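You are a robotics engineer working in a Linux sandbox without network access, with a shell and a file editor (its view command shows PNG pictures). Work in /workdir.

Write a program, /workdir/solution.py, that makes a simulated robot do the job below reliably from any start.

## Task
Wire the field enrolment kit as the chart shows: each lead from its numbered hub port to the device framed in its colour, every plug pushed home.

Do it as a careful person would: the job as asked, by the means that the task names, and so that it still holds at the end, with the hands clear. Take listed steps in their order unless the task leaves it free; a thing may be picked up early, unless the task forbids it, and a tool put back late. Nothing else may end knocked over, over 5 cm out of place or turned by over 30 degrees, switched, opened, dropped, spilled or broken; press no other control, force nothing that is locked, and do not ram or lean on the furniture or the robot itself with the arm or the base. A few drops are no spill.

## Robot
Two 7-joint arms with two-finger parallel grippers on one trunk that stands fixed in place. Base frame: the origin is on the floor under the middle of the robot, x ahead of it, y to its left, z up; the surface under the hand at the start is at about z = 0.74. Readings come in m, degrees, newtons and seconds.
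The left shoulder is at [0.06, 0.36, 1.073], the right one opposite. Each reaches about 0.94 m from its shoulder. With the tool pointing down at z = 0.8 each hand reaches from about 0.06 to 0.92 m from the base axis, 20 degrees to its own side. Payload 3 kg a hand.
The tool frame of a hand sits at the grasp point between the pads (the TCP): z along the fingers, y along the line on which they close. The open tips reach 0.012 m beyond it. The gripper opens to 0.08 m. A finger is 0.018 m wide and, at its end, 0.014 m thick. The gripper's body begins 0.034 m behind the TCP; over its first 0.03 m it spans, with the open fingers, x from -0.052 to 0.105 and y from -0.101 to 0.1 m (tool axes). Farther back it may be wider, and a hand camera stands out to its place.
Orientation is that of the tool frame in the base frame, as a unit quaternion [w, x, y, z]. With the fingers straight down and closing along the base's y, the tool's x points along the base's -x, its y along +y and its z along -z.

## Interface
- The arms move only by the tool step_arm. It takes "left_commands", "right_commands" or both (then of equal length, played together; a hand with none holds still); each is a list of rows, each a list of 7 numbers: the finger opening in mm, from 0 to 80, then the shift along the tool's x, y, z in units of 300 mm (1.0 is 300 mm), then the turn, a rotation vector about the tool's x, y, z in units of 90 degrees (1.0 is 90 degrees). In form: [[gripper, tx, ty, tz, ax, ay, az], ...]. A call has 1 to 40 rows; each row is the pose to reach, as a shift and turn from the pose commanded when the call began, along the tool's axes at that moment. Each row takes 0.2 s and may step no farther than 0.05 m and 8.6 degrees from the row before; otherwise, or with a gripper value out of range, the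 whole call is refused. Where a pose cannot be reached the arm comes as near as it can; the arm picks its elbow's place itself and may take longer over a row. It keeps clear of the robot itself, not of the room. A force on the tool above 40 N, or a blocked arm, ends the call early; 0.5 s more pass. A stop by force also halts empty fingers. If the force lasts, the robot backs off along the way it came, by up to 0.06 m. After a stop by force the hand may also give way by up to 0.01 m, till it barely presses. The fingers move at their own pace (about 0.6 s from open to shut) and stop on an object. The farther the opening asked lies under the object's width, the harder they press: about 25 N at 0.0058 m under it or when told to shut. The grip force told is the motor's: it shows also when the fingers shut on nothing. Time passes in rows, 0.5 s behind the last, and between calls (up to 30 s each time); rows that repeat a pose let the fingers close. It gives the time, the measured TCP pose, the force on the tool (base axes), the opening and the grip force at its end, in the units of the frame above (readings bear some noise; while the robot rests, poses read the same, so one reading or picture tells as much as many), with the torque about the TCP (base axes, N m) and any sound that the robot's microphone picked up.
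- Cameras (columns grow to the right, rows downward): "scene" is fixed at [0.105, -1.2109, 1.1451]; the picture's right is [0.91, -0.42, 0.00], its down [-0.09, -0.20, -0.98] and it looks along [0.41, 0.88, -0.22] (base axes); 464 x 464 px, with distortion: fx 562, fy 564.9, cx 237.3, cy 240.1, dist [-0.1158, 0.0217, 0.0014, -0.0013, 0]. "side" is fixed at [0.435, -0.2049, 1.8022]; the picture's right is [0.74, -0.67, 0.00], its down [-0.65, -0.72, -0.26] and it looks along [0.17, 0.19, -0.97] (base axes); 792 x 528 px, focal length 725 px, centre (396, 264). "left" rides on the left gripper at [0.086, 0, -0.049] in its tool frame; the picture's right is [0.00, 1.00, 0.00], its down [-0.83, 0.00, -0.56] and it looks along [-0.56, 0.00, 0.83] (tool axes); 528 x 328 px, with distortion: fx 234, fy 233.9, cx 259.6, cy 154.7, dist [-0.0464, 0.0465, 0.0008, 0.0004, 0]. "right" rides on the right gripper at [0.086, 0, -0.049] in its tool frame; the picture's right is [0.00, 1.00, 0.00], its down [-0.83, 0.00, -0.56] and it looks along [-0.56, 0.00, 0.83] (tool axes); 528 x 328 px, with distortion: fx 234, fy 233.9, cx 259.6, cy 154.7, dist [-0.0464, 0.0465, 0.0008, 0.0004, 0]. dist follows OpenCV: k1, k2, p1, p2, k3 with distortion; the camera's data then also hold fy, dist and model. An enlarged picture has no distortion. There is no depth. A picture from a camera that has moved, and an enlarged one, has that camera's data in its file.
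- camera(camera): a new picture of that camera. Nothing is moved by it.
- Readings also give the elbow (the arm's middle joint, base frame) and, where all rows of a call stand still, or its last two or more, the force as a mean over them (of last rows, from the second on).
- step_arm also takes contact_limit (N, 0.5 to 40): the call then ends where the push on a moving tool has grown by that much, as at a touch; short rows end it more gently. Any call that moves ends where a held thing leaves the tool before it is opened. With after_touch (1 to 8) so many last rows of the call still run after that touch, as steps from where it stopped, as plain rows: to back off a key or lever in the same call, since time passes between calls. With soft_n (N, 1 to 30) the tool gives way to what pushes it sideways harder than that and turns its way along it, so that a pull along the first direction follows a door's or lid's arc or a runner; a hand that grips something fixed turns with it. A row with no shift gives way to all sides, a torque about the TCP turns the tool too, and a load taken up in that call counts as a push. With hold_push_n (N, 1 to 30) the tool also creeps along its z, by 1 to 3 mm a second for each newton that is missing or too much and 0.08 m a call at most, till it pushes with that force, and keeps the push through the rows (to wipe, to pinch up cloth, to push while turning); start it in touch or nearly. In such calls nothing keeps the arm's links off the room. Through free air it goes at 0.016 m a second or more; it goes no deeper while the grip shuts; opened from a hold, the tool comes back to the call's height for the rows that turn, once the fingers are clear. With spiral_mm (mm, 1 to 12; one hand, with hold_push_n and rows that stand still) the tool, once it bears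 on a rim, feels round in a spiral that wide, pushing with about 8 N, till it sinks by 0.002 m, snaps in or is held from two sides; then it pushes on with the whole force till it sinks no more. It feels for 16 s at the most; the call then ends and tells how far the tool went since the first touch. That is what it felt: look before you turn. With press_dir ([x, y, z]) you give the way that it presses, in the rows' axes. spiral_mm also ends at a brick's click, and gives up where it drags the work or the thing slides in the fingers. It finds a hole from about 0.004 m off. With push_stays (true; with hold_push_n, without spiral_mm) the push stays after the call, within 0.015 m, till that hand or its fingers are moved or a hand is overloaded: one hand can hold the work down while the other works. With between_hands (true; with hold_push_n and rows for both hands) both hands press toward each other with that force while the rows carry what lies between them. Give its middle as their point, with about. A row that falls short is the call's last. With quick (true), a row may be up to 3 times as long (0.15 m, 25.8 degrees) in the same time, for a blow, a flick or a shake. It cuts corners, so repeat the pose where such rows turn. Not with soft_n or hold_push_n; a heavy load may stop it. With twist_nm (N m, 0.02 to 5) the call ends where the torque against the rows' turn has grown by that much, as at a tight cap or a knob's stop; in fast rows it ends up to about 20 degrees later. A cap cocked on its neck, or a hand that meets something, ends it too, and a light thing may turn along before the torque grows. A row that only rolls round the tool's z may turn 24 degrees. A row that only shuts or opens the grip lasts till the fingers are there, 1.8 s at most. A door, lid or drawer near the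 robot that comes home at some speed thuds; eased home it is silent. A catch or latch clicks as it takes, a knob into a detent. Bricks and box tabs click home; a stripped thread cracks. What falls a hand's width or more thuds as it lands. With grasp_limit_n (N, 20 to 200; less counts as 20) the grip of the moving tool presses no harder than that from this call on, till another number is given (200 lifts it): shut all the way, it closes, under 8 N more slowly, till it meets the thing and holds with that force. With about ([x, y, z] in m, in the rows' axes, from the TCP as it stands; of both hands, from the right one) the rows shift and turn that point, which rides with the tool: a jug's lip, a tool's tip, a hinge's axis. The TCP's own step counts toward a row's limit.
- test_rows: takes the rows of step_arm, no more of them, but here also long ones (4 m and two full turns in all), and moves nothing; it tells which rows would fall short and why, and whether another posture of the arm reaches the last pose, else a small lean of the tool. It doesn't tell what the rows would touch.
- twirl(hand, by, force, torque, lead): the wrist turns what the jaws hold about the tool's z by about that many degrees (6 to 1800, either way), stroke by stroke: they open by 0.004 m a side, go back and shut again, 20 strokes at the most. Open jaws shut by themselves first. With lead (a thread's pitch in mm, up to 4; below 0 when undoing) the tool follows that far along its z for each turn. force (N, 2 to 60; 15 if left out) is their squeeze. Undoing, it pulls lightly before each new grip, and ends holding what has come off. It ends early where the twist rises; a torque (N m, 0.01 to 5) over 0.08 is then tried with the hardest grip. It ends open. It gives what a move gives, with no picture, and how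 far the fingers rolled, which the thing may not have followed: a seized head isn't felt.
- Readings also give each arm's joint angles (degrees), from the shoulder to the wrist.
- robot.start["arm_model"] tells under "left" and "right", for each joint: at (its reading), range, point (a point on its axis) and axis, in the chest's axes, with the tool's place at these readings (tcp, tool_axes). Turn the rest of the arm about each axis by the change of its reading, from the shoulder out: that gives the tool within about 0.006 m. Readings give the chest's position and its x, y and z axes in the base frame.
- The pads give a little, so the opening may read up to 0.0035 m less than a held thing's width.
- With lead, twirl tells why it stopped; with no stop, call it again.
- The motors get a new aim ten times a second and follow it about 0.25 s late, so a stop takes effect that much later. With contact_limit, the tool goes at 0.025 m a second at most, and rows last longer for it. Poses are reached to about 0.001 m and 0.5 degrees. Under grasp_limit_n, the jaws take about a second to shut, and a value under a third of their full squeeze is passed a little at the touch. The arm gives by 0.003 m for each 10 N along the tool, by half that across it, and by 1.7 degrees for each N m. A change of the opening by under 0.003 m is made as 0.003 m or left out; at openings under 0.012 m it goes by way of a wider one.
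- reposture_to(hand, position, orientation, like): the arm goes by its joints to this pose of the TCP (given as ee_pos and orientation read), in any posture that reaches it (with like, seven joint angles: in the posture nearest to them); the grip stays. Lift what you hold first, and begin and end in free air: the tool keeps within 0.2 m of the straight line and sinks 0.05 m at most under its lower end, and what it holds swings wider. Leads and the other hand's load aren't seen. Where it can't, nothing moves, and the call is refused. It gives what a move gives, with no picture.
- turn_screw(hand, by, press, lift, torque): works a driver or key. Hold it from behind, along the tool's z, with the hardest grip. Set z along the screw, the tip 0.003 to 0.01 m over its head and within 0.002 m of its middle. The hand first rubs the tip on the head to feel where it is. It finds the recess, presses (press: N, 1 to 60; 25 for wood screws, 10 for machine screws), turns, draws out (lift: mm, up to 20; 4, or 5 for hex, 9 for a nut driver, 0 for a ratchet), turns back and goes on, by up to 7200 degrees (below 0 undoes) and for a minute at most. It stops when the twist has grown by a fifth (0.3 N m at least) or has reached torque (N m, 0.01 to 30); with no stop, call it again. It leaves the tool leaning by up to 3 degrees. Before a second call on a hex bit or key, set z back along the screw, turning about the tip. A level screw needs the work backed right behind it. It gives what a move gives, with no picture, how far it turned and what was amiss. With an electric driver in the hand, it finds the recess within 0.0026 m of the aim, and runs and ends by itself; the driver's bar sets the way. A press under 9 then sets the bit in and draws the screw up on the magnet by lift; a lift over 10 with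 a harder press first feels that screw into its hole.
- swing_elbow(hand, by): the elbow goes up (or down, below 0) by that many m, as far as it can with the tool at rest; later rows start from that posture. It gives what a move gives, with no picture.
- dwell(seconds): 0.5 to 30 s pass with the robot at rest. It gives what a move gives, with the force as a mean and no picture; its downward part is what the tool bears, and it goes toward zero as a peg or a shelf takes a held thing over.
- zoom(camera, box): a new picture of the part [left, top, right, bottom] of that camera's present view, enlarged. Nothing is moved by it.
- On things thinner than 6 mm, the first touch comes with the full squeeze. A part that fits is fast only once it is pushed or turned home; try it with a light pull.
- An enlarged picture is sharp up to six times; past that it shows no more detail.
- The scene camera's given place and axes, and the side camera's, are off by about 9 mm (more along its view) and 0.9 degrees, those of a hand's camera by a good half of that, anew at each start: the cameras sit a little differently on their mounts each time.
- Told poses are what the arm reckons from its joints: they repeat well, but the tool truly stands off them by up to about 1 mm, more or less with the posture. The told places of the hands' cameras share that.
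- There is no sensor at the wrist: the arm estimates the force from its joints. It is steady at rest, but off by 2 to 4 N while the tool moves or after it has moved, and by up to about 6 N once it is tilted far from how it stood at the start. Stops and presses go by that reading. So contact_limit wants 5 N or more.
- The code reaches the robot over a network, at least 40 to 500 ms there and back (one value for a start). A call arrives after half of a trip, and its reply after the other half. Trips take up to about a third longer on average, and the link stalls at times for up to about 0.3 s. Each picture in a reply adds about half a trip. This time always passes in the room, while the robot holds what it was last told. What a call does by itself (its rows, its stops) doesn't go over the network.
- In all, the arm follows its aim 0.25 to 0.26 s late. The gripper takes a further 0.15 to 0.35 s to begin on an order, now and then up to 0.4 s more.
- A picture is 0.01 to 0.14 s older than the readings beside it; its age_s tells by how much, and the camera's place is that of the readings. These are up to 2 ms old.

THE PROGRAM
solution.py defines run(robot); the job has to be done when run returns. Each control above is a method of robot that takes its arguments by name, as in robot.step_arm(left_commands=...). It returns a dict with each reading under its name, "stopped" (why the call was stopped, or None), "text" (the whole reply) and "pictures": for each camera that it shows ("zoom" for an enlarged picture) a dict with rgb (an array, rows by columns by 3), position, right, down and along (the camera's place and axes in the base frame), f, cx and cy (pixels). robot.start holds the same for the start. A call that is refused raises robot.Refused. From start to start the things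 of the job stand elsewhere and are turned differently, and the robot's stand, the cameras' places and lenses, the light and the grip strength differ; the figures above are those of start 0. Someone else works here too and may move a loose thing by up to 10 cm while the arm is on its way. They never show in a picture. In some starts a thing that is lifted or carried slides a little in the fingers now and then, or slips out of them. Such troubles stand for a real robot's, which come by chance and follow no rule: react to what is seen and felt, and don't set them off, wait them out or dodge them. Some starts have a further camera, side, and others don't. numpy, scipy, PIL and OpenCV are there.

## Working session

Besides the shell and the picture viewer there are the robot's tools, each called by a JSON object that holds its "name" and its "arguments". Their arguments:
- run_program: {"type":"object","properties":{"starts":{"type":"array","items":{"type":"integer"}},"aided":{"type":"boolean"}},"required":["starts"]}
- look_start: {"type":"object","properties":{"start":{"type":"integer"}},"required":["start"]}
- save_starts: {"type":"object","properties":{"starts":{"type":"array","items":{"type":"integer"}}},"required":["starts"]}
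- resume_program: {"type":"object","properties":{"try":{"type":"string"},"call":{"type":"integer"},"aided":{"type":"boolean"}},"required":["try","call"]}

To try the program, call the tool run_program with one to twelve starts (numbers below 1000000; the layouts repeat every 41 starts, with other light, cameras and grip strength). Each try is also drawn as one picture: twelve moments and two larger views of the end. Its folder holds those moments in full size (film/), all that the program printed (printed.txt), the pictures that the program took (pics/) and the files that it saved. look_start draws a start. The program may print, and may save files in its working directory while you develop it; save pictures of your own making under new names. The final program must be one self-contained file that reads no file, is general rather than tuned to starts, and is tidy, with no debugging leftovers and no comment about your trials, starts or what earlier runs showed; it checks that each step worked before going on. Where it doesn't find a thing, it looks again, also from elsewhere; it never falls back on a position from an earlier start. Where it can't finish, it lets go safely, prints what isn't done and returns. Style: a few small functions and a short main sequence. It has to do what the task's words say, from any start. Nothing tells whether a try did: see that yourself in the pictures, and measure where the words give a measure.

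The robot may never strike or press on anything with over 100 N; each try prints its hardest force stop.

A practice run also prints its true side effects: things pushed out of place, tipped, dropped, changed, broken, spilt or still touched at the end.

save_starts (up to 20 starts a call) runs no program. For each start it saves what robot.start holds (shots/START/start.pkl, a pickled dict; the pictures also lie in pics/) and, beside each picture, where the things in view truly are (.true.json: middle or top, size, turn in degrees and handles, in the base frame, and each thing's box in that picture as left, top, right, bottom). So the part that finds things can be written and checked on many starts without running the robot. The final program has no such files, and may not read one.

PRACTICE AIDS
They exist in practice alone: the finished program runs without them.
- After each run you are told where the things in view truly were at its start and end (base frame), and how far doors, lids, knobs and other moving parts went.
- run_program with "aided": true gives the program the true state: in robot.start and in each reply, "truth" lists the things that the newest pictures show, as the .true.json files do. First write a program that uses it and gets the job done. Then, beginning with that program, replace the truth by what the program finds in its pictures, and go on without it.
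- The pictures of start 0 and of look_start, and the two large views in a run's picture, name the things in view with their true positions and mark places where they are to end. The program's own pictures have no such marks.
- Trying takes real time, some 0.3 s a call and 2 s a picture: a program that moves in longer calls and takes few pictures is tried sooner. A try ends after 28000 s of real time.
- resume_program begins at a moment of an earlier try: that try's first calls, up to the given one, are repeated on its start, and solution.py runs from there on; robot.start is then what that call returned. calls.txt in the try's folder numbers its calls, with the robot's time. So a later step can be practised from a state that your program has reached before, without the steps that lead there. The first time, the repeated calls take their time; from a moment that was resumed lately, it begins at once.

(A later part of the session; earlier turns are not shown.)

View /workdir/v/m.png

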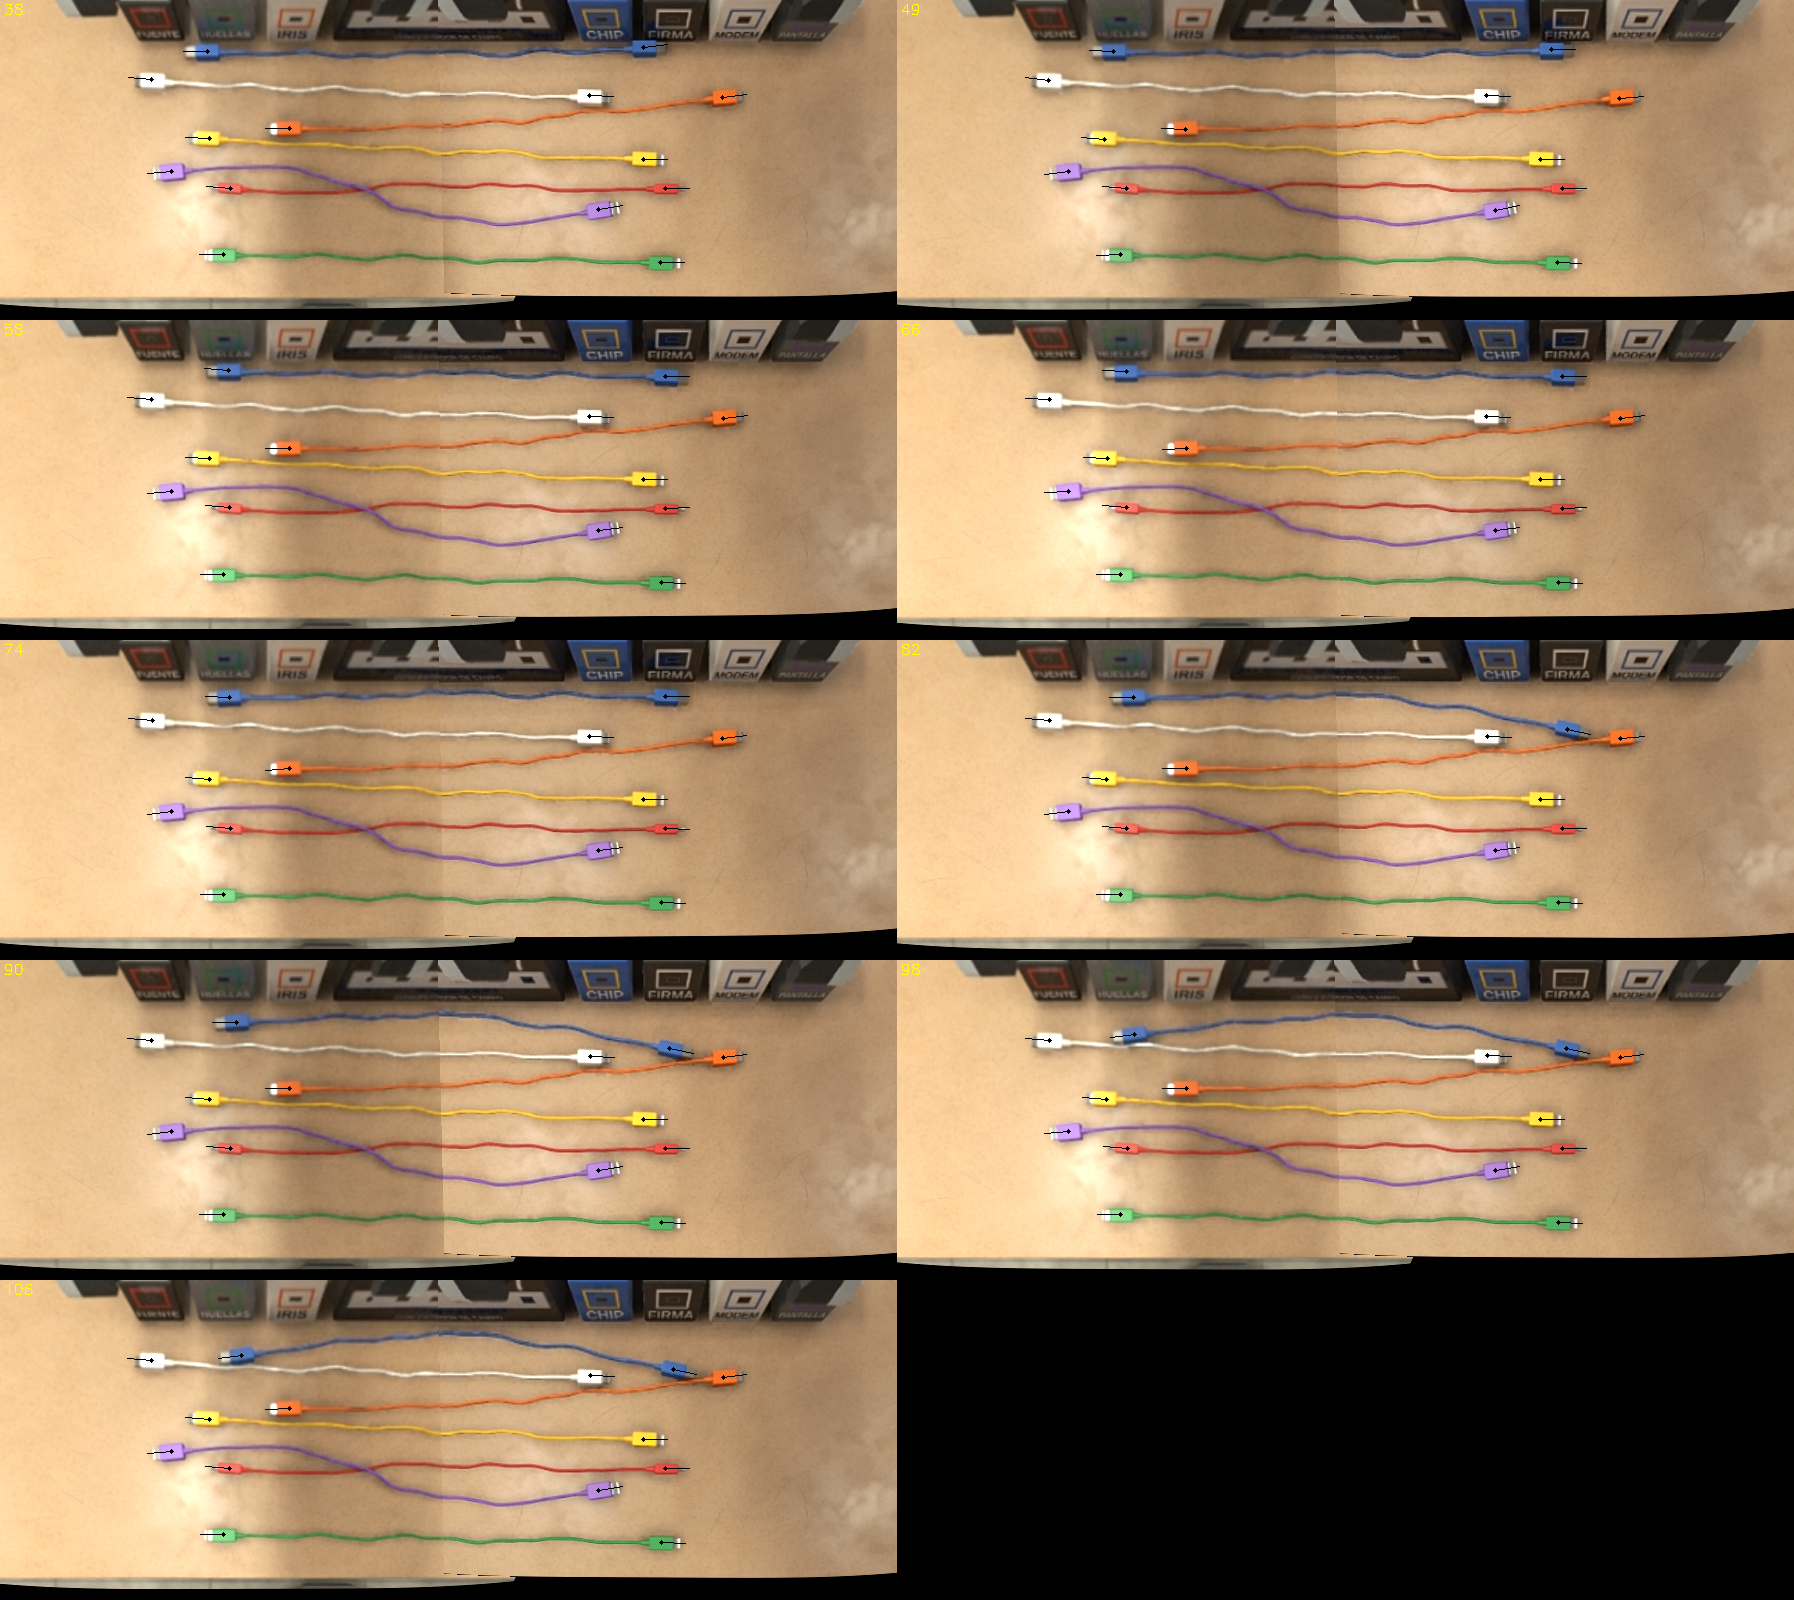

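```bash
cd /workdir && ls && wc -l src/*.py && cat b.sh st.sh lg.sh && cat src/a_base.py
```

```text
b.sh
base0.py
base1.py
cal0.pkl
cal0.py
col0.py
dv.py
kit0.pkl
kit0.py
lg.sh
lib0.py
mont.py
pics
pk.py
runs
shots
solution.py
src
src_v1
src_v2
st.sh
start0
sv.py
t_held.py
t_hub.py
t_slide.py
tab.py
v
  195 src/a_base.py
  186 src/b_kit.py
  148 src/c_scene.py
  452 src/d_act.py
  123 src/e_plan.py
   25 src/exp1.py
   35 src/exp2.py
   30 src/exp3.py
    7 src/exp4.py
    1 src/m_rake.py
  101 src/xdev.py
    1 src/xstate.py
 1304 total
#!/bin/bash
cd /workdir; cat src/[a-f]_*.py "$@" > solution.py
#!/bin/bash
# st.sh RUN CALL [extra files]: build solution.py for a resume from that survey
cd /workdir; r=$(ls -d runs/$1*|head -1); n=$2; shift; shift
python3 - <<P > src/xstate.py
import pickle,base64
st=pickle.load(open('$r/s%03d.pkl'%$n,'rb')); st['n']=$n; st.pop('plugs',None)
print('STATE = %r'%base64.b64encode(pickle.dumps(st)).decode())
P
./b.sh src/xdev.py src/xstate.py "$@"
#!/bin/bash
# lg.sh RUN [from to]: condensed log
cd /workdir; for r in runs/$1*; do [ -d $r ] || continue; echo "== $r"; awk -F'[[ ]' -v a=${2:-0} -v b=${3:-99999} '!/^\[/ || ($2>=a && $2<=b)' $([ -f $r/log.txt ] && echo $r/log.txt || echo $r/printed.txt) | sed -E 's/ t=[0-9]+ r=([0-9]+)\]/ \1]/; s/\.0([ )])/\1/g; s/ +/ /g' | cut -c1-${W:-230}; done
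"""Wire the enrolment kit: each lead from its numbered hub port to the device framed in its colour.

Places are given in the kit's frame (m): x = 0 on the kit's face and negative in front of it,
y = 0 at the hub's middle port, z = 0 on the table. A hand's pose is (x, y, z, yaw, pitch, roll):
yaw 0 looks at the kit, and a positive pitch leans the hand back over the cord of a held plug.
"""
import contextlib
import copy
import itertools
from collections import namedtuple

import cv2
import numpy as np
from scipy import ndimage, optimize
from scipy.spatial.transform import Rotation

TABLE_Z = 0.74
PORT_Z = 0.04
PORT_Y = 0.038 * np.arange(3, -4, -1)
CAMERA_AT = np.array([0.086, 0.0, -0.049])
CAMERA_ALONG = np.array([-0.56, 0.0, 0.83])
ELBOW_ON_TOP = [0, 10, 0, 120, 0, 60, 0]

# A lead's colour against the table's (hue, strength), its plugs' size and the height of its device.
Kind = namedtuple("Kind", "hue strength width height tip device")
KINDS = {
    "red": Kind(-29, 0.65, 0.012, 0.012, 0.010, 0.063),
    "orange": Kind(-5, 0.62, 0.017, 0.011, 0.009, 0.101),
    "yellow": Kind(30, 0.60, 0.017, 0.011, 0.009, 0.068),
    "green": Kind(120, 0.52, 0.017, 0.011, 0.009, 0.086),
    "white": Kind(180, 0.25, 0.017, 0.011, 0.009, 0.066),
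    "blue": Kind(-167, 0.85, 0.015, 0.013, 0.013, 0.071),
    "purple": Kind(-144, 0.62, 0.021, 0.011, 0.009, 0.111),
}
HUB_HEIGHT = 0.076
HALF_BODY = 0.015
CORD_SPAN = 0.5
Plug = namedtuple("Plug", "colour x y heading score")


# ---------------------------------------------------------------- geometry

def turn(axis, degrees):
    cos, sin = direction(degrees)
    return np.roll([[1.0, 0.0, 0.0], [0.0, cos, -sin], [0.0, sin, cos]], "xyz".index(axis), (0, 1))


def tool_axes(yaw, pitch, roll=0.0):
    return turn("z", yaw) @ turn("x", roll) @ turn("y", -pitch) @ np.diag([-1.0, 1.0, -1.0])


def wrap(degrees):
    return (degrees + 180.0) % 360.0 - 180.0


def direction(degrees):
    return np.array([np.cos(np.radians(degrees)), np.sin(np.radians(degrees))])


def aim(target, yaw, pitch, distance):
    """The pose in which the hand's camera looks at a point from this distance."""
    return [*(target - tool_axes(yaw, pitch) @ (CAMERA_AT + distance * CAMERA_ALONG)), yaw, pitch, 0.0]


def mesh(xs, ys, zs):
    """The points of a plane or box, as an array that is indexed by those axes that have a length."""
    return np.stack(np.meshgrid(xs, ys, zs, indexing="ij"), -1).squeeze()


class View:
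    """A picture and its camera, in the kit's frame."""

    def __init__(self, picture, frame, mount):
        self.picture = picture
        self.rgb = np.asarray(picture["rgb"], np.float32)
        axes = np.stack([picture[key] for key in ("right", "down", "along")], 1)
        to_kit = turn("z", -frame[3])
        self.origin = to_kit @ (picture["position"] + axes @ mount[:3] - frame[:3])
        self.axes = to_kit @ axes @ Rotation.from_rotvec(mount[3:], degrees=True).as_matrix()

    def project(self, points):
        picture, local = self.picture, (np.asarray(points) - self.origin) @ self.axes
        depth = np.maximum(local[..., 2], 1e-3)
        x, y = np.clip(local[..., 0] / depth, -1.6, 1.6), np.clip(local[..., 1] / depth, -1.6, 1.6)
        if "dist" in picture:
            k1, k2, p1, p2, k3 = picture["dist"]
            r2 = x * x + y * y
            gain = 1 + r2 * (k1 + r2 * (k2 + r2 * k3))
            x, y = (x * gain + 2 * p1 * x * y + p2 * (r2 + 2 * x * x),
                    y * gain + 2 * p2 * x * y + p1 * (r2 + 2 * y * y))
        return np.stack([picture["cx"] + picture["f"] * x,
                         picture["cy"] + picture.get("fy", picture["f"]) * y], -1)

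    def sample(self, points):
        """The colours seen at a grid of points; black outside the picture."""
        pixels = self.project(points).astype(np.float32).reshape(len(points), -1, 2)
        return cv2.remap(self.rgb, pixels, None, cv2.INTER_LINEAR).reshape(np.shape(points))


# ---------------------------------------------------------------- the hands

class Hand:
    """One arm, with its own estimate of the kit's frame and of its camera's mounting error."""

    def __init__(self, robot, name):
        self.robot, self.name, self.reply = robot, name, robot.start
        self.side = 1 if name == "left" else -1
        self.shoulder = np.add(robot.start["chest position"], robot.start["arm_model"][name]["point"][0])
        self.frame = np.array([0.0, 0.0, TABLE_Z, 0.0])
        self.mount = np.zeros(6)
        self.grip = 80
        self.pose = np.zeros(6)
        self.pose = self.measured()
        self.snapped = False

    def reading(self, key):
        return np.array(self.reply[f"{self.name}_{key}"])

    def measured(self):
        to_kit = turn("z", -self.frame[3])
        axes = to_kit @ Rotation.from_quat(np.roll(self.reading("orientation"), -1)).as_matrix()
        yaw, roll, pitch = Rotation.from_matrix(axes @ tool_axes(0, 0)).as_euler("ZXY", degrees=True)
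        place = to_kit @ (self.reading("ee_pos") - self.frame[:3])
        return np.array([*place, self.pose[3] + wrap(yaw - self.pose[3]), -pitch, roll])

    def force(self):
        return turn("z", -self.frame[3]) @ self.reading("ft_force")

    def set_frame(self, frame):
        self.frame = np.array(frame)
        self.pose = self.measured()

    def spare_reach(self, pose):
        """How much farther (m) the arm could stretch in this pose; negative if it is out of reach."""
        to_base = turn("z", self.frame[3])
        along = to_base @ tool_axes(*pose[3:])[:, 2]
        span = self.frame[:3] + to_base @ pose[:3] - 0.207 * along - self.shoulder
        rise = span @ along
        yaw = self.side * (pose[3] + self.frame[3] - np.degrees(np.arctan2(span[1], span[0])))
        stretch = 0.712 - np.hypot(rise, np.linalg.norm(span - rise * along) - 0.088)
        return min(stretch, 0.002 * (124 - yaw), 0.002 * (160 + yaw))

    def rows(self, path):
        axes = tool_axes(*self.pose[3:])
        return [[float(self.grip), *((pose[:3] - self.pose[:3]) @ axes / 0.3).tolist(),
                 *(Rotation.from_matrix(axes.T @ tool_axes(*pose[3:])).as_rotvec(degrees=True) / 90).tolist()]
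                for pose in path]

    def move(self, *waypoints, grip=None, step=0.045, hold=0, touching=False, **options):
        """Go through the waypoints (poses, or their first numbers). Returns False if the arm was stopped."""
        self.grip = self.grip if grip is None else grip
        path = [self.pose]
        for waypoint in waypoints:
            change = np.concatenate([waypoint, path[-1][len(waypoint):]]) - path[-1]
            count = int(max(np.linalg.norm(change[:3]) / step, np.linalg.norm(change[3:]) / 8) + 1)
            path += [path[-1] + change * (k + 1) / count for k in range(count)]
        path = path[1:] + [path[-1]] * hold
        for first in range(0, len(path), 40):
            part = path[first:first + 40]
            self.reply = self.robot.step_arm(**{f"{self.name}_commands": self.rows(part)}, **options)
            self.snapped |= "snap" in self.reply["text"].partition("heard")[2]
            error = self.measured() - part[-1]
            lost = self.reply["stopped"] or (not touching and np.linalg.norm(error[:3]) > 0.004)
            self.pose = part[-1] + error * (1.0 if lost else 0.0 if touching else 0.4)
            if self.reply["stopped"]:
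                return False
        return True

    def shift(self, dx=0.0, dy=0.0, dz=0.0, **options):
        return self.move(self.pose[:3] + [dx, dy, dz], **options)

    def look(self, box=None):
        """A picture from the hand's camera, enlarged if a box is given."""
        if box is None:
            picture = self.robot.camera(camera=self.name)["pictures"][self.name]
        else:
            picture = self.robot.zoom(camera=self.name, box=[int(edge) for edge in box])["pictures"]["zoom"]
        return View(picture, self.frame, self.mount)

    def off_by(self, pose):
        return np.linalg.norm(self.measured()[:3] - pose[:3])

    def unwind(self):
        """Rise into free air and bring the arm's elbow back on top."""
        self.move([*self.pose[:2], max(self.pose[2], 0.15)], [min(self.pose[0], -0.2), self.pose[1], 0.27, 0, 0, 0])
        with contextlib.suppress(self.robot.Refused):
            self.reply = self.robot.reposture_to(hand=self.name, position=self.reading("ee_pos").tolist(),
                                                 orientation=self.reading("orientation").tolist(), like=ELBOW_ON_TOP)
        self.pose = self.measured()

    def park(self):
        place = turn("z", -self.frame[3]) @ (self.shoulder + [0.42, 0.34 * self.side, -0.1] - self.frame[:3])
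        if np.linalg.norm(place - self.pose[:3]) > 0.02:
            self.move([*self.pose[:2], max(self.pose[2], 0.15)], [*place, 0, 0, 0])
```

```bash
cd /workdir && cat src/b_kit.py
```

```text
# ---------------------------------------------------------------- finding the kit

def match_hub(view):
    """The best match (score, x, y) of the hub's white strip with its seven ports."""
    strip = np.zeros((21, 150), np.float32)
    strip[4:17, 7:143] = 1
    for port in range(7):
        strip[9:12, 15 + 19 * port:21 + 19 * port] = 0
    ys, zs = np.arange(-0.9, 0.9, 0.002), PORT_Z + 0.002 * np.arange(-10, 11)
    matches = []
    for x in np.arange(0.35, 1.0, 0.003):
        face = np.ascontiguousarray(view.sample(mesh(x, ys, zs)).mean(2).T)
        whole = cv2.matchTemplate(face, strip, cv2.TM_CCOEFF_NORMED)[0]
        ports = cv2.matchTemplate(face[9:12, 9:-9], strip[9:12, 9:-9], cv2.TM_CCOEFF_NORMED)[0]
        scores = np.minimum(whole, ports)
        matches.append((scores.max(), x, ys[scores.argmax() + 75]))
    return max(matches)


def find_hub(robot, hands):
    """Set both hands' frames roughly on the hub, looking from other places if the first pictures miss it."""
    best = max(match_hub(View(robot.start["pictures"][hand.name], hand.frame, hand.mount)) for hand in hands)
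    for x, y in ((0.35, 0.1), (0.5, 0.1), (0.35, 0.45), (0.5, 0.45)):
        for hand, other in (hands, hands[::-1]):
            if best[0] < 0.6:
                other.park()
                hand.move([x, y * hand.side, 0.3, 0, 5, 0], hold=1)
                best = max(best, match_hub(hand.look()))
    for hand in hands:
        hand.set_frame([best[1], best[2], TABLE_Z, 0.0])
    return best[0] > 0.5


def see_ports(view):
    """The pixels of the hub's ports, as (port index, pixel) pairs: dark spots on the white strip."""
    pitch = 0.0004
    ys, zs = np.arange(-0.16, 0.16, pitch), PORT_Z + np.arange(-0.032, 0.032, pitch)
    face = cv2.GaussianBlur(view.sample(mesh(0.0, ys, zs)).mean(2), (0, 0), 0.8)
    strip = np.minimum(ndimage.grey_closing(face, (61, 1)), ndimage.grey_closing(face, (1, 33)))
    dark = (strip - face) / (strip + 5)
    labels, _ = ndimage.label(dark > 0.3)
    found = []
    for index, box in enumerate(ndimage.find_objects(labels), 1):
        spot = labels == index
        width, height = (pitch * (side.stop - side.start) for side in box)
        if (0.005 < width < 0.019 and 0.004 < height < 0.013 and spot[box].mean() > 0.68
                and strip[spot].mean() > 0.5 * np.percentile(face, 90)):
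            weight = np.clip((dark - 0.15) / 0.25, 0, 1) * ndimage.binary_dilation(spot, iterations=3)
            y, z = np.array([ys[0], zs[0]]) + pitch * np.array(ndimage.center_of_mass(weight))
            port = np.abs(PORT_Y - y).argmin()
            if abs(PORT_Y[port] - y) < 0.016 and abs(z - PORT_Z) < 0.02:
                found.append((port, view.project([0.0, y, z])))
    return found


def calibrate(hand):
    """Look at the hub from several sides and fit the kit's frame and the camera's mounting to its ports."""
    pictures, start = [], np.concatenate([hand.frame, hand.mount])
    spread = np.array([0.03, 0.03, 0.0005, 0.03, 0.006, 0.006, 0.006, 0.6, 0.6, 0.6])

    def misfit(state):
        errors = [View(picture, state[:4], state[4:]).project(mesh(0.0, PORT_Y, PORT_Z))[list(ports)] - pixels
                  for picture, ports, pixels in pictures]
        return np.concatenate([error.ravel() / 0.4 for error in errors] + [(state - start) / spread])

    for yaw, pitch, distance in ((0, 15, 0.31), (-35, 15, 0.22), (0, 3, 0.22), (0, 27, 0.21), (35, 15, 0.22),
                                 (20, 27, 0.28), (-20, 27, 0.28)):
        pose = aim([0.0, 0.0, PORT_Z + 0.01], yaw * hand.side, pitch, distance)
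        if len(pictures) < 5 and hand.spare_reach(pose) > 0 and hand.move(pose, grip=80, hold=2):
            view = hand.look([100, 30, 420, 229])
            found = see_ports(view)
            if len(found) >= 4:
                pictures.append((view.picture, *zip(*found)))
                state = optimize.least_squares(misfit, start, loss="soft_l1", x_scale=spread).x
                hand.mount = state[4:]
                hand.set_frame(state[:4])
    return len(pictures) >= 3


def chroma(rgb, table):
    """Colours against the table's: hue and strength as a complex number, and the brightness."""
    ratio = (rgb + 4) / (table + 4)
    light = ratio.mean(-1)
    red, green, blue = np.moveaxis(ratio, -1, 0)
    return ((red - blue) / 2 ** 0.5 + 1j * (2 * green - red - blue) / 6 ** 0.5) / light, light


def table_colour(view):
    colours = view.sample(mesh(np.arange(-0.3, -0.02, 0.005), np.arange(-0.5, 0.5, 0.005), 0.0)).reshape(-1, 3)
    return np.median(colours[colours[:, 0] > 1.25 * colours[:, 2]], 0)


def name_colours(tints):
    """Give each of these tints the name of a different lead; also returns the worst mismatch."""
    known = np.array([kind.strength * np.exp(1j * np.radians(kind.hue)) for kind in KINDS.values()])
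    mismatch = np.abs(np.asarray(tints)[:, None] - known)
    rows, columns = optimize.linear_sum_assignment(mismatch ** 2)
    return [list(KINDS)[column] for column in columns], mismatch[rows, columns].max()


def see_chart(view):
    """The colours of the chart's bars from the first line down, or None."""
    ys, zs = np.arange(-0.17, 0.17, 0.001), np.arange(0.30, 0.06, -0.001)
    sheet = view.sample(mesh(0.075, ys, zs) + np.outer(zs, [0.45, 0, 0]))
    paper = np.median(sheet.reshape(-1, 3), 0)
    bars = ndimage.binary_opening(np.abs(chroma(sheet, paper)[0]) > 0.25, np.ones((80, 4)))
    labels, count = ndimage.label(bars.sum(0) > 80)
    if count != len(KINDS) - 1:
        return None
    lines = np.array(ndimage.center_of_mass(bars.sum(0), labels, range(1, count + 1)))[:, 0]
    across = np.flatnonzero(bars.sum(1) > 0.5 * bars.sum(1).max())
    spacing = np.median(np.diff(lines))
    if np.diff(lines).max() > 1.5 * spacing:
        white = lines[np.diff(lines).argmax()] + spacing
    else:
        numbers = sheet[across[-1] + 3:across[-1] + 25].mean((0, 2))
        white = min(lines[0] - spacing, lines[-1] + spacing, key=lambda line: np.interp(line, range(len(zs)), numbers))
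    lines = np.clip(np.sort([*lines, white]), 0, len(zs) - 1).astype(int)
    colours = np.median(sheet[across[10:-10]][:, lines], 0)
    names, mismatch = name_colours(chroma(colours, paper * [1.2, 1.0, 0.82])[0])
    return names if mismatch < 0.45 else None


def read_chart(hand):
    for yaw, pitch, distance in ((0, 35, 0.36), (-15, 30, 0.40), (15, 40, 0.40)):
        hand.move(aim([0.13, 0.0, 0.17], yaw, pitch, distance), hold=1)
        names = see_chart(hand.look())
        if names:
            return names
    return None


def see_frames(view, side):
    """The coloured frames on the devices at one side of the hub, as (y, z, tint)."""
    pitch = 0.0005
    ys, zs = side * np.arange(0.15, 0.50, pitch), PORT_Z + np.arange(-0.024, 0.024, pitch)
    face = cv2.GaussianBlur(view.sample(mesh(0.0, ys, zs)), (0, 0), 1.0)
    shade, contrasts, colours = np.log(face + 20), [], []
    for axis, offset, size in ((0, 35, (4, 44, 1)), (1, 25, (64, 4, 1))):
        line = ndimage.uniform_filter(shade, size)
        ridge = [line - np.roll(line, step, axis) for step in (-6, 6)]
        ridge = np.where(ridge[0] * ridge[1] > 0, (ridge[0] + ridge[1]) / 2, 0)
        contrasts += [np.roll(ridge, step, axis) for step in (-offset, offset)]
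        colours += [np.roll(ndimage.uniform_filter(face, size), step, axis) for step in (-offset, offset)]
    mean = np.mean(contrasts, 0)
    strength = np.linalg.norm(mean, axis=-1)
    score = np.min(np.sum(contrasts * mean, -1), 0) / (strength + 1e-6)
    score[:, :28] = score[:, -28:] = 0
    frames = []
    for i, j in np.argwhere((score == ndimage.maximum_filter(score, (101, 101))) & (score > 0.09)):
        weight = np.maximum(strength[i - 4:i + 5, j - 4:j + 5] - 0.7 * strength[i, j], 0)
        if weight.shape == (9, 9):
            di, dj = np.array(ndimage.center_of_mass(weight)) - 4
            tint = chroma(np.median([colour[i, j] for colour in colours], 0), table_colour(view))[0]
            frames.append((ys[i] + side * pitch * di, zs[j] + pitch * dj, tint))
    return frames


def nearest_hand(hands, pose):
    """The hand that reaches this pose best; the others make way."""
    hand = max(hands, key=lambda each: each.spare_reach(np.array(pose)))
    return take_turn(hands, hand)


def take_turn(hands, hand):
    for other in hands:
        if other is not hand:
            other.park()
    return hand


def find_devices(hands):
    """The y of each colour's device socket, or None."""
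    frames = []
    for yaw, pitch, distance in ((0, 18, 0.23), (0, 28, 0.28), (15, 22, 0.26)):
        for side in (1, -1):
            pose = aim([0.0, 0.31 * side, 0.05], yaw * side, pitch, distance)
            hand = nearest_hand(hands, pose)
            hand.move(pose, hold=2)
            frames += [frame for frame in see_frames(hand.look([80, 5, 440, 229]), side)
                       if all(abs(frame[0] - known[0]) > 0.03 for known in frames)]
        if len(frames) == len(KINDS):
            return dict(zip(name_colours([tint for _, _, tint in frames])[0], [y for y, _, _ in frames]))
    return None
```

```bash
cd /workdir && cat src/c_scene.py
```

```text
# ---------------------------------------------------------------- seeing the leads

def lead_masks(top, table):
    """For each colour, how surely (0 to 1) each pixel of a top view shows that lead."""
    tint, light = chroma(top, table)
    bare = ((np.abs(tint) < 0.16) & (light > 0.3)).astype(np.float32)[..., None]
    share = cv2.blur(bare, (51, 51))
    nearby = (cv2.blur(top * bare, (51, 51)) + 0.02 * table) / (share[..., None] + 0.02)
    hue, strength = np.degrees(np.angle(tint)), np.abs(tint)
    vivid = [name for name in KINDS if name != "white"]
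    off_hue = np.stack([np.abs(wrap(hue - KINDS[name].hue)) for name in vivid])
    nearest = np.where((off_hue.min(0) < 35) & (light > 0.15), off_hue.argmin(0), -1)
    masks = {name: np.clip((strength / KINDS[name].strength - 0.4) / 0.3, 0, 1) * (nearest == index)
             for index, name in enumerate(vivid)}
    pale, bright = chroma(top, nearby)
    masks["white"] = (np.clip((-pale.real - 0.06) / 0.07, 0, 1) * np.clip((bright - 0.85) / 0.25, 0, 1)
                      * (strength < 0.48) * (np.abs(tint.imag) < 0.11) * (share > 0.2))
    return masks


def along(plug, forward, sideways):
    """Points (x, y) given ahead of and to the left of a plug's middle."""
    cos, sin = direction(plug.heading)
    return np.stack([plug.x + forward * cos - sideways * sin, plug.y + forward * sin + sideways * cos], -1)


class Scene:
    """A map of the table in front of the kit, in millimetres: a mask for each lead, and the loose plugs."""

    def __init__(self, xs=(-0.34, -0.002), ys=(-0.58, 0.58)):
        self.points = mesh(np.arange(*xs, 0.001), np.arange(*ys, 0.001), 0.0055)
        self.masks = {name: np.zeros(self.points.shape[:2], np.float32) for name in KINDS}
        self.seen_from = np.full(self.points.shape[:2], np.inf)
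        self.plugs = []

    def read(self, mask, points):
        index = np.moveaxis((points - self.points[0, 0, :2]) / 0.001, -1, 0)
        return ndimage.map_coordinates(mask, index, order=1)

    def others(self, colour):
        return np.max([mask for name, mask in self.masks.items() if name != colour], 0)

    def without(self, plug):
        rest = copy.copy(self)
        rest.plugs = [other for other in self.plugs if other != plug]
        return rest

    def add(self, view):
        top = view.sample(self.points)
        visible = ndimage.minimum_filter(top.sum(2), 5) > 0
        distance = np.where(visible, np.linalg.norm(self.points - view.origin, axis=-1), np.inf)
        closer, self.seen_from = distance < self.seen_from, np.minimum(distance, self.seen_from)
        for name, mask in lead_masks(top, table_colour(view)).items():
            mask = (mask * visible).astype(np.float32)
            self.masks[name][closer] = mask[closer]
            self.plugs += self.find_plugs(name, mask, view)
        kept = []
        for plug in sorted(self.plugs, key=lambda each: -each.score):
            if all(np.hypot(plug.x - other.x, plug.y - other.y) > (0.024 if plug.colour == other.colour else 0.008)
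                   for other in kept):
                kept.append(plug)
        self.plugs = kept
        return self

    def find_plugs(self, colour, mask, view):
        bulk = cv2.GaussianBlur(mask, (0, 0), 4.0)
        peaks = np.argwhere((bulk == cv2.dilate(bulk, np.ones((21, 21)))) & (bulk > 0.55))
        peaks = sorted(peaks, key=lambda peak: -bulk[tuple(peak)])[:8]
        kind = KINDS[colour]
        plugs = [self.fit_plug(colour, mask, view, *self.points[tuple(peak)][:2], *section)
                 for peak in peaks for section in ((kind.width, kind.height), (kind.height, kind.width))]
        return [plug for plug in plugs if plug.score > 0.6]

    def fit_plug(self, colour, mask, view, x, y, width, height):
        """Fit the outline of a plug's body, with the cord leaving it at the back, to a lead's mask."""
        smear = (np.array([x, y]) - view.origin[:2]) / view.origin[2] * (height / 2 - 0.001)
        unit, heading = np.linspace(-1, 1, 5), 0.0
        for reach, swing, count in ((0.009, 180, 37), (0.003, 12, 9), (0.001, 3, 7)):
            shifts = np.linspace(-reach, reach, 7)
            trials = mesh(x + shifts, y + shifts, heading + np.linspace(-swing, swing, count)).reshape(-1, 3)
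            plugs = Plug(colour, *trials.T[..., None], 0)
            cos, sin = direction(plugs.heading)
            long = HALF_BODY + np.abs(smear[0] * cos + smear[1] * sin)
            wide = width / 2 + np.abs(smear[1] * cos - smear[0] * sin)

            def mean(forward, sideways):
                return self.read(mask, along(plugs, forward, sideways)).mean(1)

            def edges(gap):
                ends = np.array([-0.36, 0.36]) * width
                return (mean(0.011 * unit, wide + gap) + mean(0.011 * unit, -wide - gap)
                        + 0.7 * mean(long + gap, ends * 0.8) + 0.7 * mean(-long - gap, ends)) / 3.4

            cord = mean(-0.030 + 0.008 * unit, 0.0) - mean(0.034 + 0.006 * unit, 0.0)
            scores = 0.55 * edges(-0.0015) + 0.25 * mean(0.012 * unit, 0.0) - 0.6 * edges(0.002) + 0.2 * cord
            x, y, heading = trials[scores.argmax()]
        return Plug(colour, x, y, wrap(heading), scores.max())

    def trace(self, plug, length=0.16):
        """Points every 4 mm along the cord behind a plug."""
        points, heading = [along(plug, -0.024, 0.0)], plug.heading + 180
        across = np.linspace(-0.006, 0.006, 13)
        while len(points) * 0.004 < length:
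            ahead = Plug(plug.colour, *points[-1], heading, 0)
            weight = self.read(self.masks[plug.colour], along(ahead, 0.004, across))
            offset = weight @ across / (weight.sum() + 0.5)
            points.append(along(ahead, 0.004, offset))
            heading += 0.3 * np.degrees(offset / 0.004)
        return np.array(points)


def sees_plug_in(view, colour, y):
    """Whether a plug of this colour stands out from the socket at y."""
    kind = KINDS[colour]
    top = mesh(np.linspace(-0.027, -0.019, 5), y + np.linspace(-0.3, 0.3, 5) * kind.width, PORT_Z + kind.height / 2)
    tint, light = chroma(view.sample(top), table_colour(view))
    alike = np.abs(tint - kind.strength * np.exp(1j * np.radians(kind.hue))) < 0.33
    return np.mean(alike & (light > (0.9 if colour == "white" else 0.42))) > 0.55


def edge_contrast(view, points, step):
    """How sharply (0 to 1) the colour changes across these points, in the direction of the step."""
    sides = np.array([view.sample(points + step), view.sample(points - step)])
    change = np.log((sides[0] + 12) / (sides[1] + 12)) * (sides.sum(-1, keepdims=True) > 0).all(0)
    size = np.linalg.norm(change - 0.6 * change.mean(-1, keepdims=True), axis=-1)
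    return np.minimum(size / 0.25, 0.85) + 0.15 * size / (size + 0.3)


def see_held(view, pivot, middle, kind):
    """By how much a held plug sits higher (m) and tips its nose up (degrees) about a pivot than it should."""
    view.rgb = cv2.GaussianBlur(view.rgb, (0, 0), 1.2)
    trials = mesh(np.arange(-0.007, 0.007, 0.00025), [-0.0012, 0.0, 0.0012], np.arange(-12, 60)).reshape(-1, 3)
    lift, aside, tilt = trials.T
    cos, sin = direction(tilt)

    def line(forward, up):
        x, _, z = middle - pivot + [forward, 0, up]
        points = pivot + np.stack([x * cos - z * sin, aside, x * sin + z * cos + lift], -1)
        return points[:, None] + mesh(0.0, kind.width * np.array([-0.38, -0.31, 0.31, 0.38]), 0.0)

    long, high, step = HALF_BODY - 0.0008, kind.height / 2 - 0.0003, np.array([0, 0, 0.0005])
    edges = edge_contrast(view, line(long, high), step) + edge_contrast(view, line(-long, -high), step)
    inside = np.log(12 + view.sample(np.hstack([line(long, high - 0.001), line(0, high), line(-long, high),
                                                line(-long, 0), line(-long, 0.001 - high)])))
    mottle = np.linalg.norm((inside - inside.mean(-1, keepdims=True)).std(1), axis=-1)
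    best = np.argmax(edges.mean(1) - 2 * mottle - 0.007 * np.abs(tilt) - 25 * np.abs(lift))
    return lift[best], tilt[best]
```

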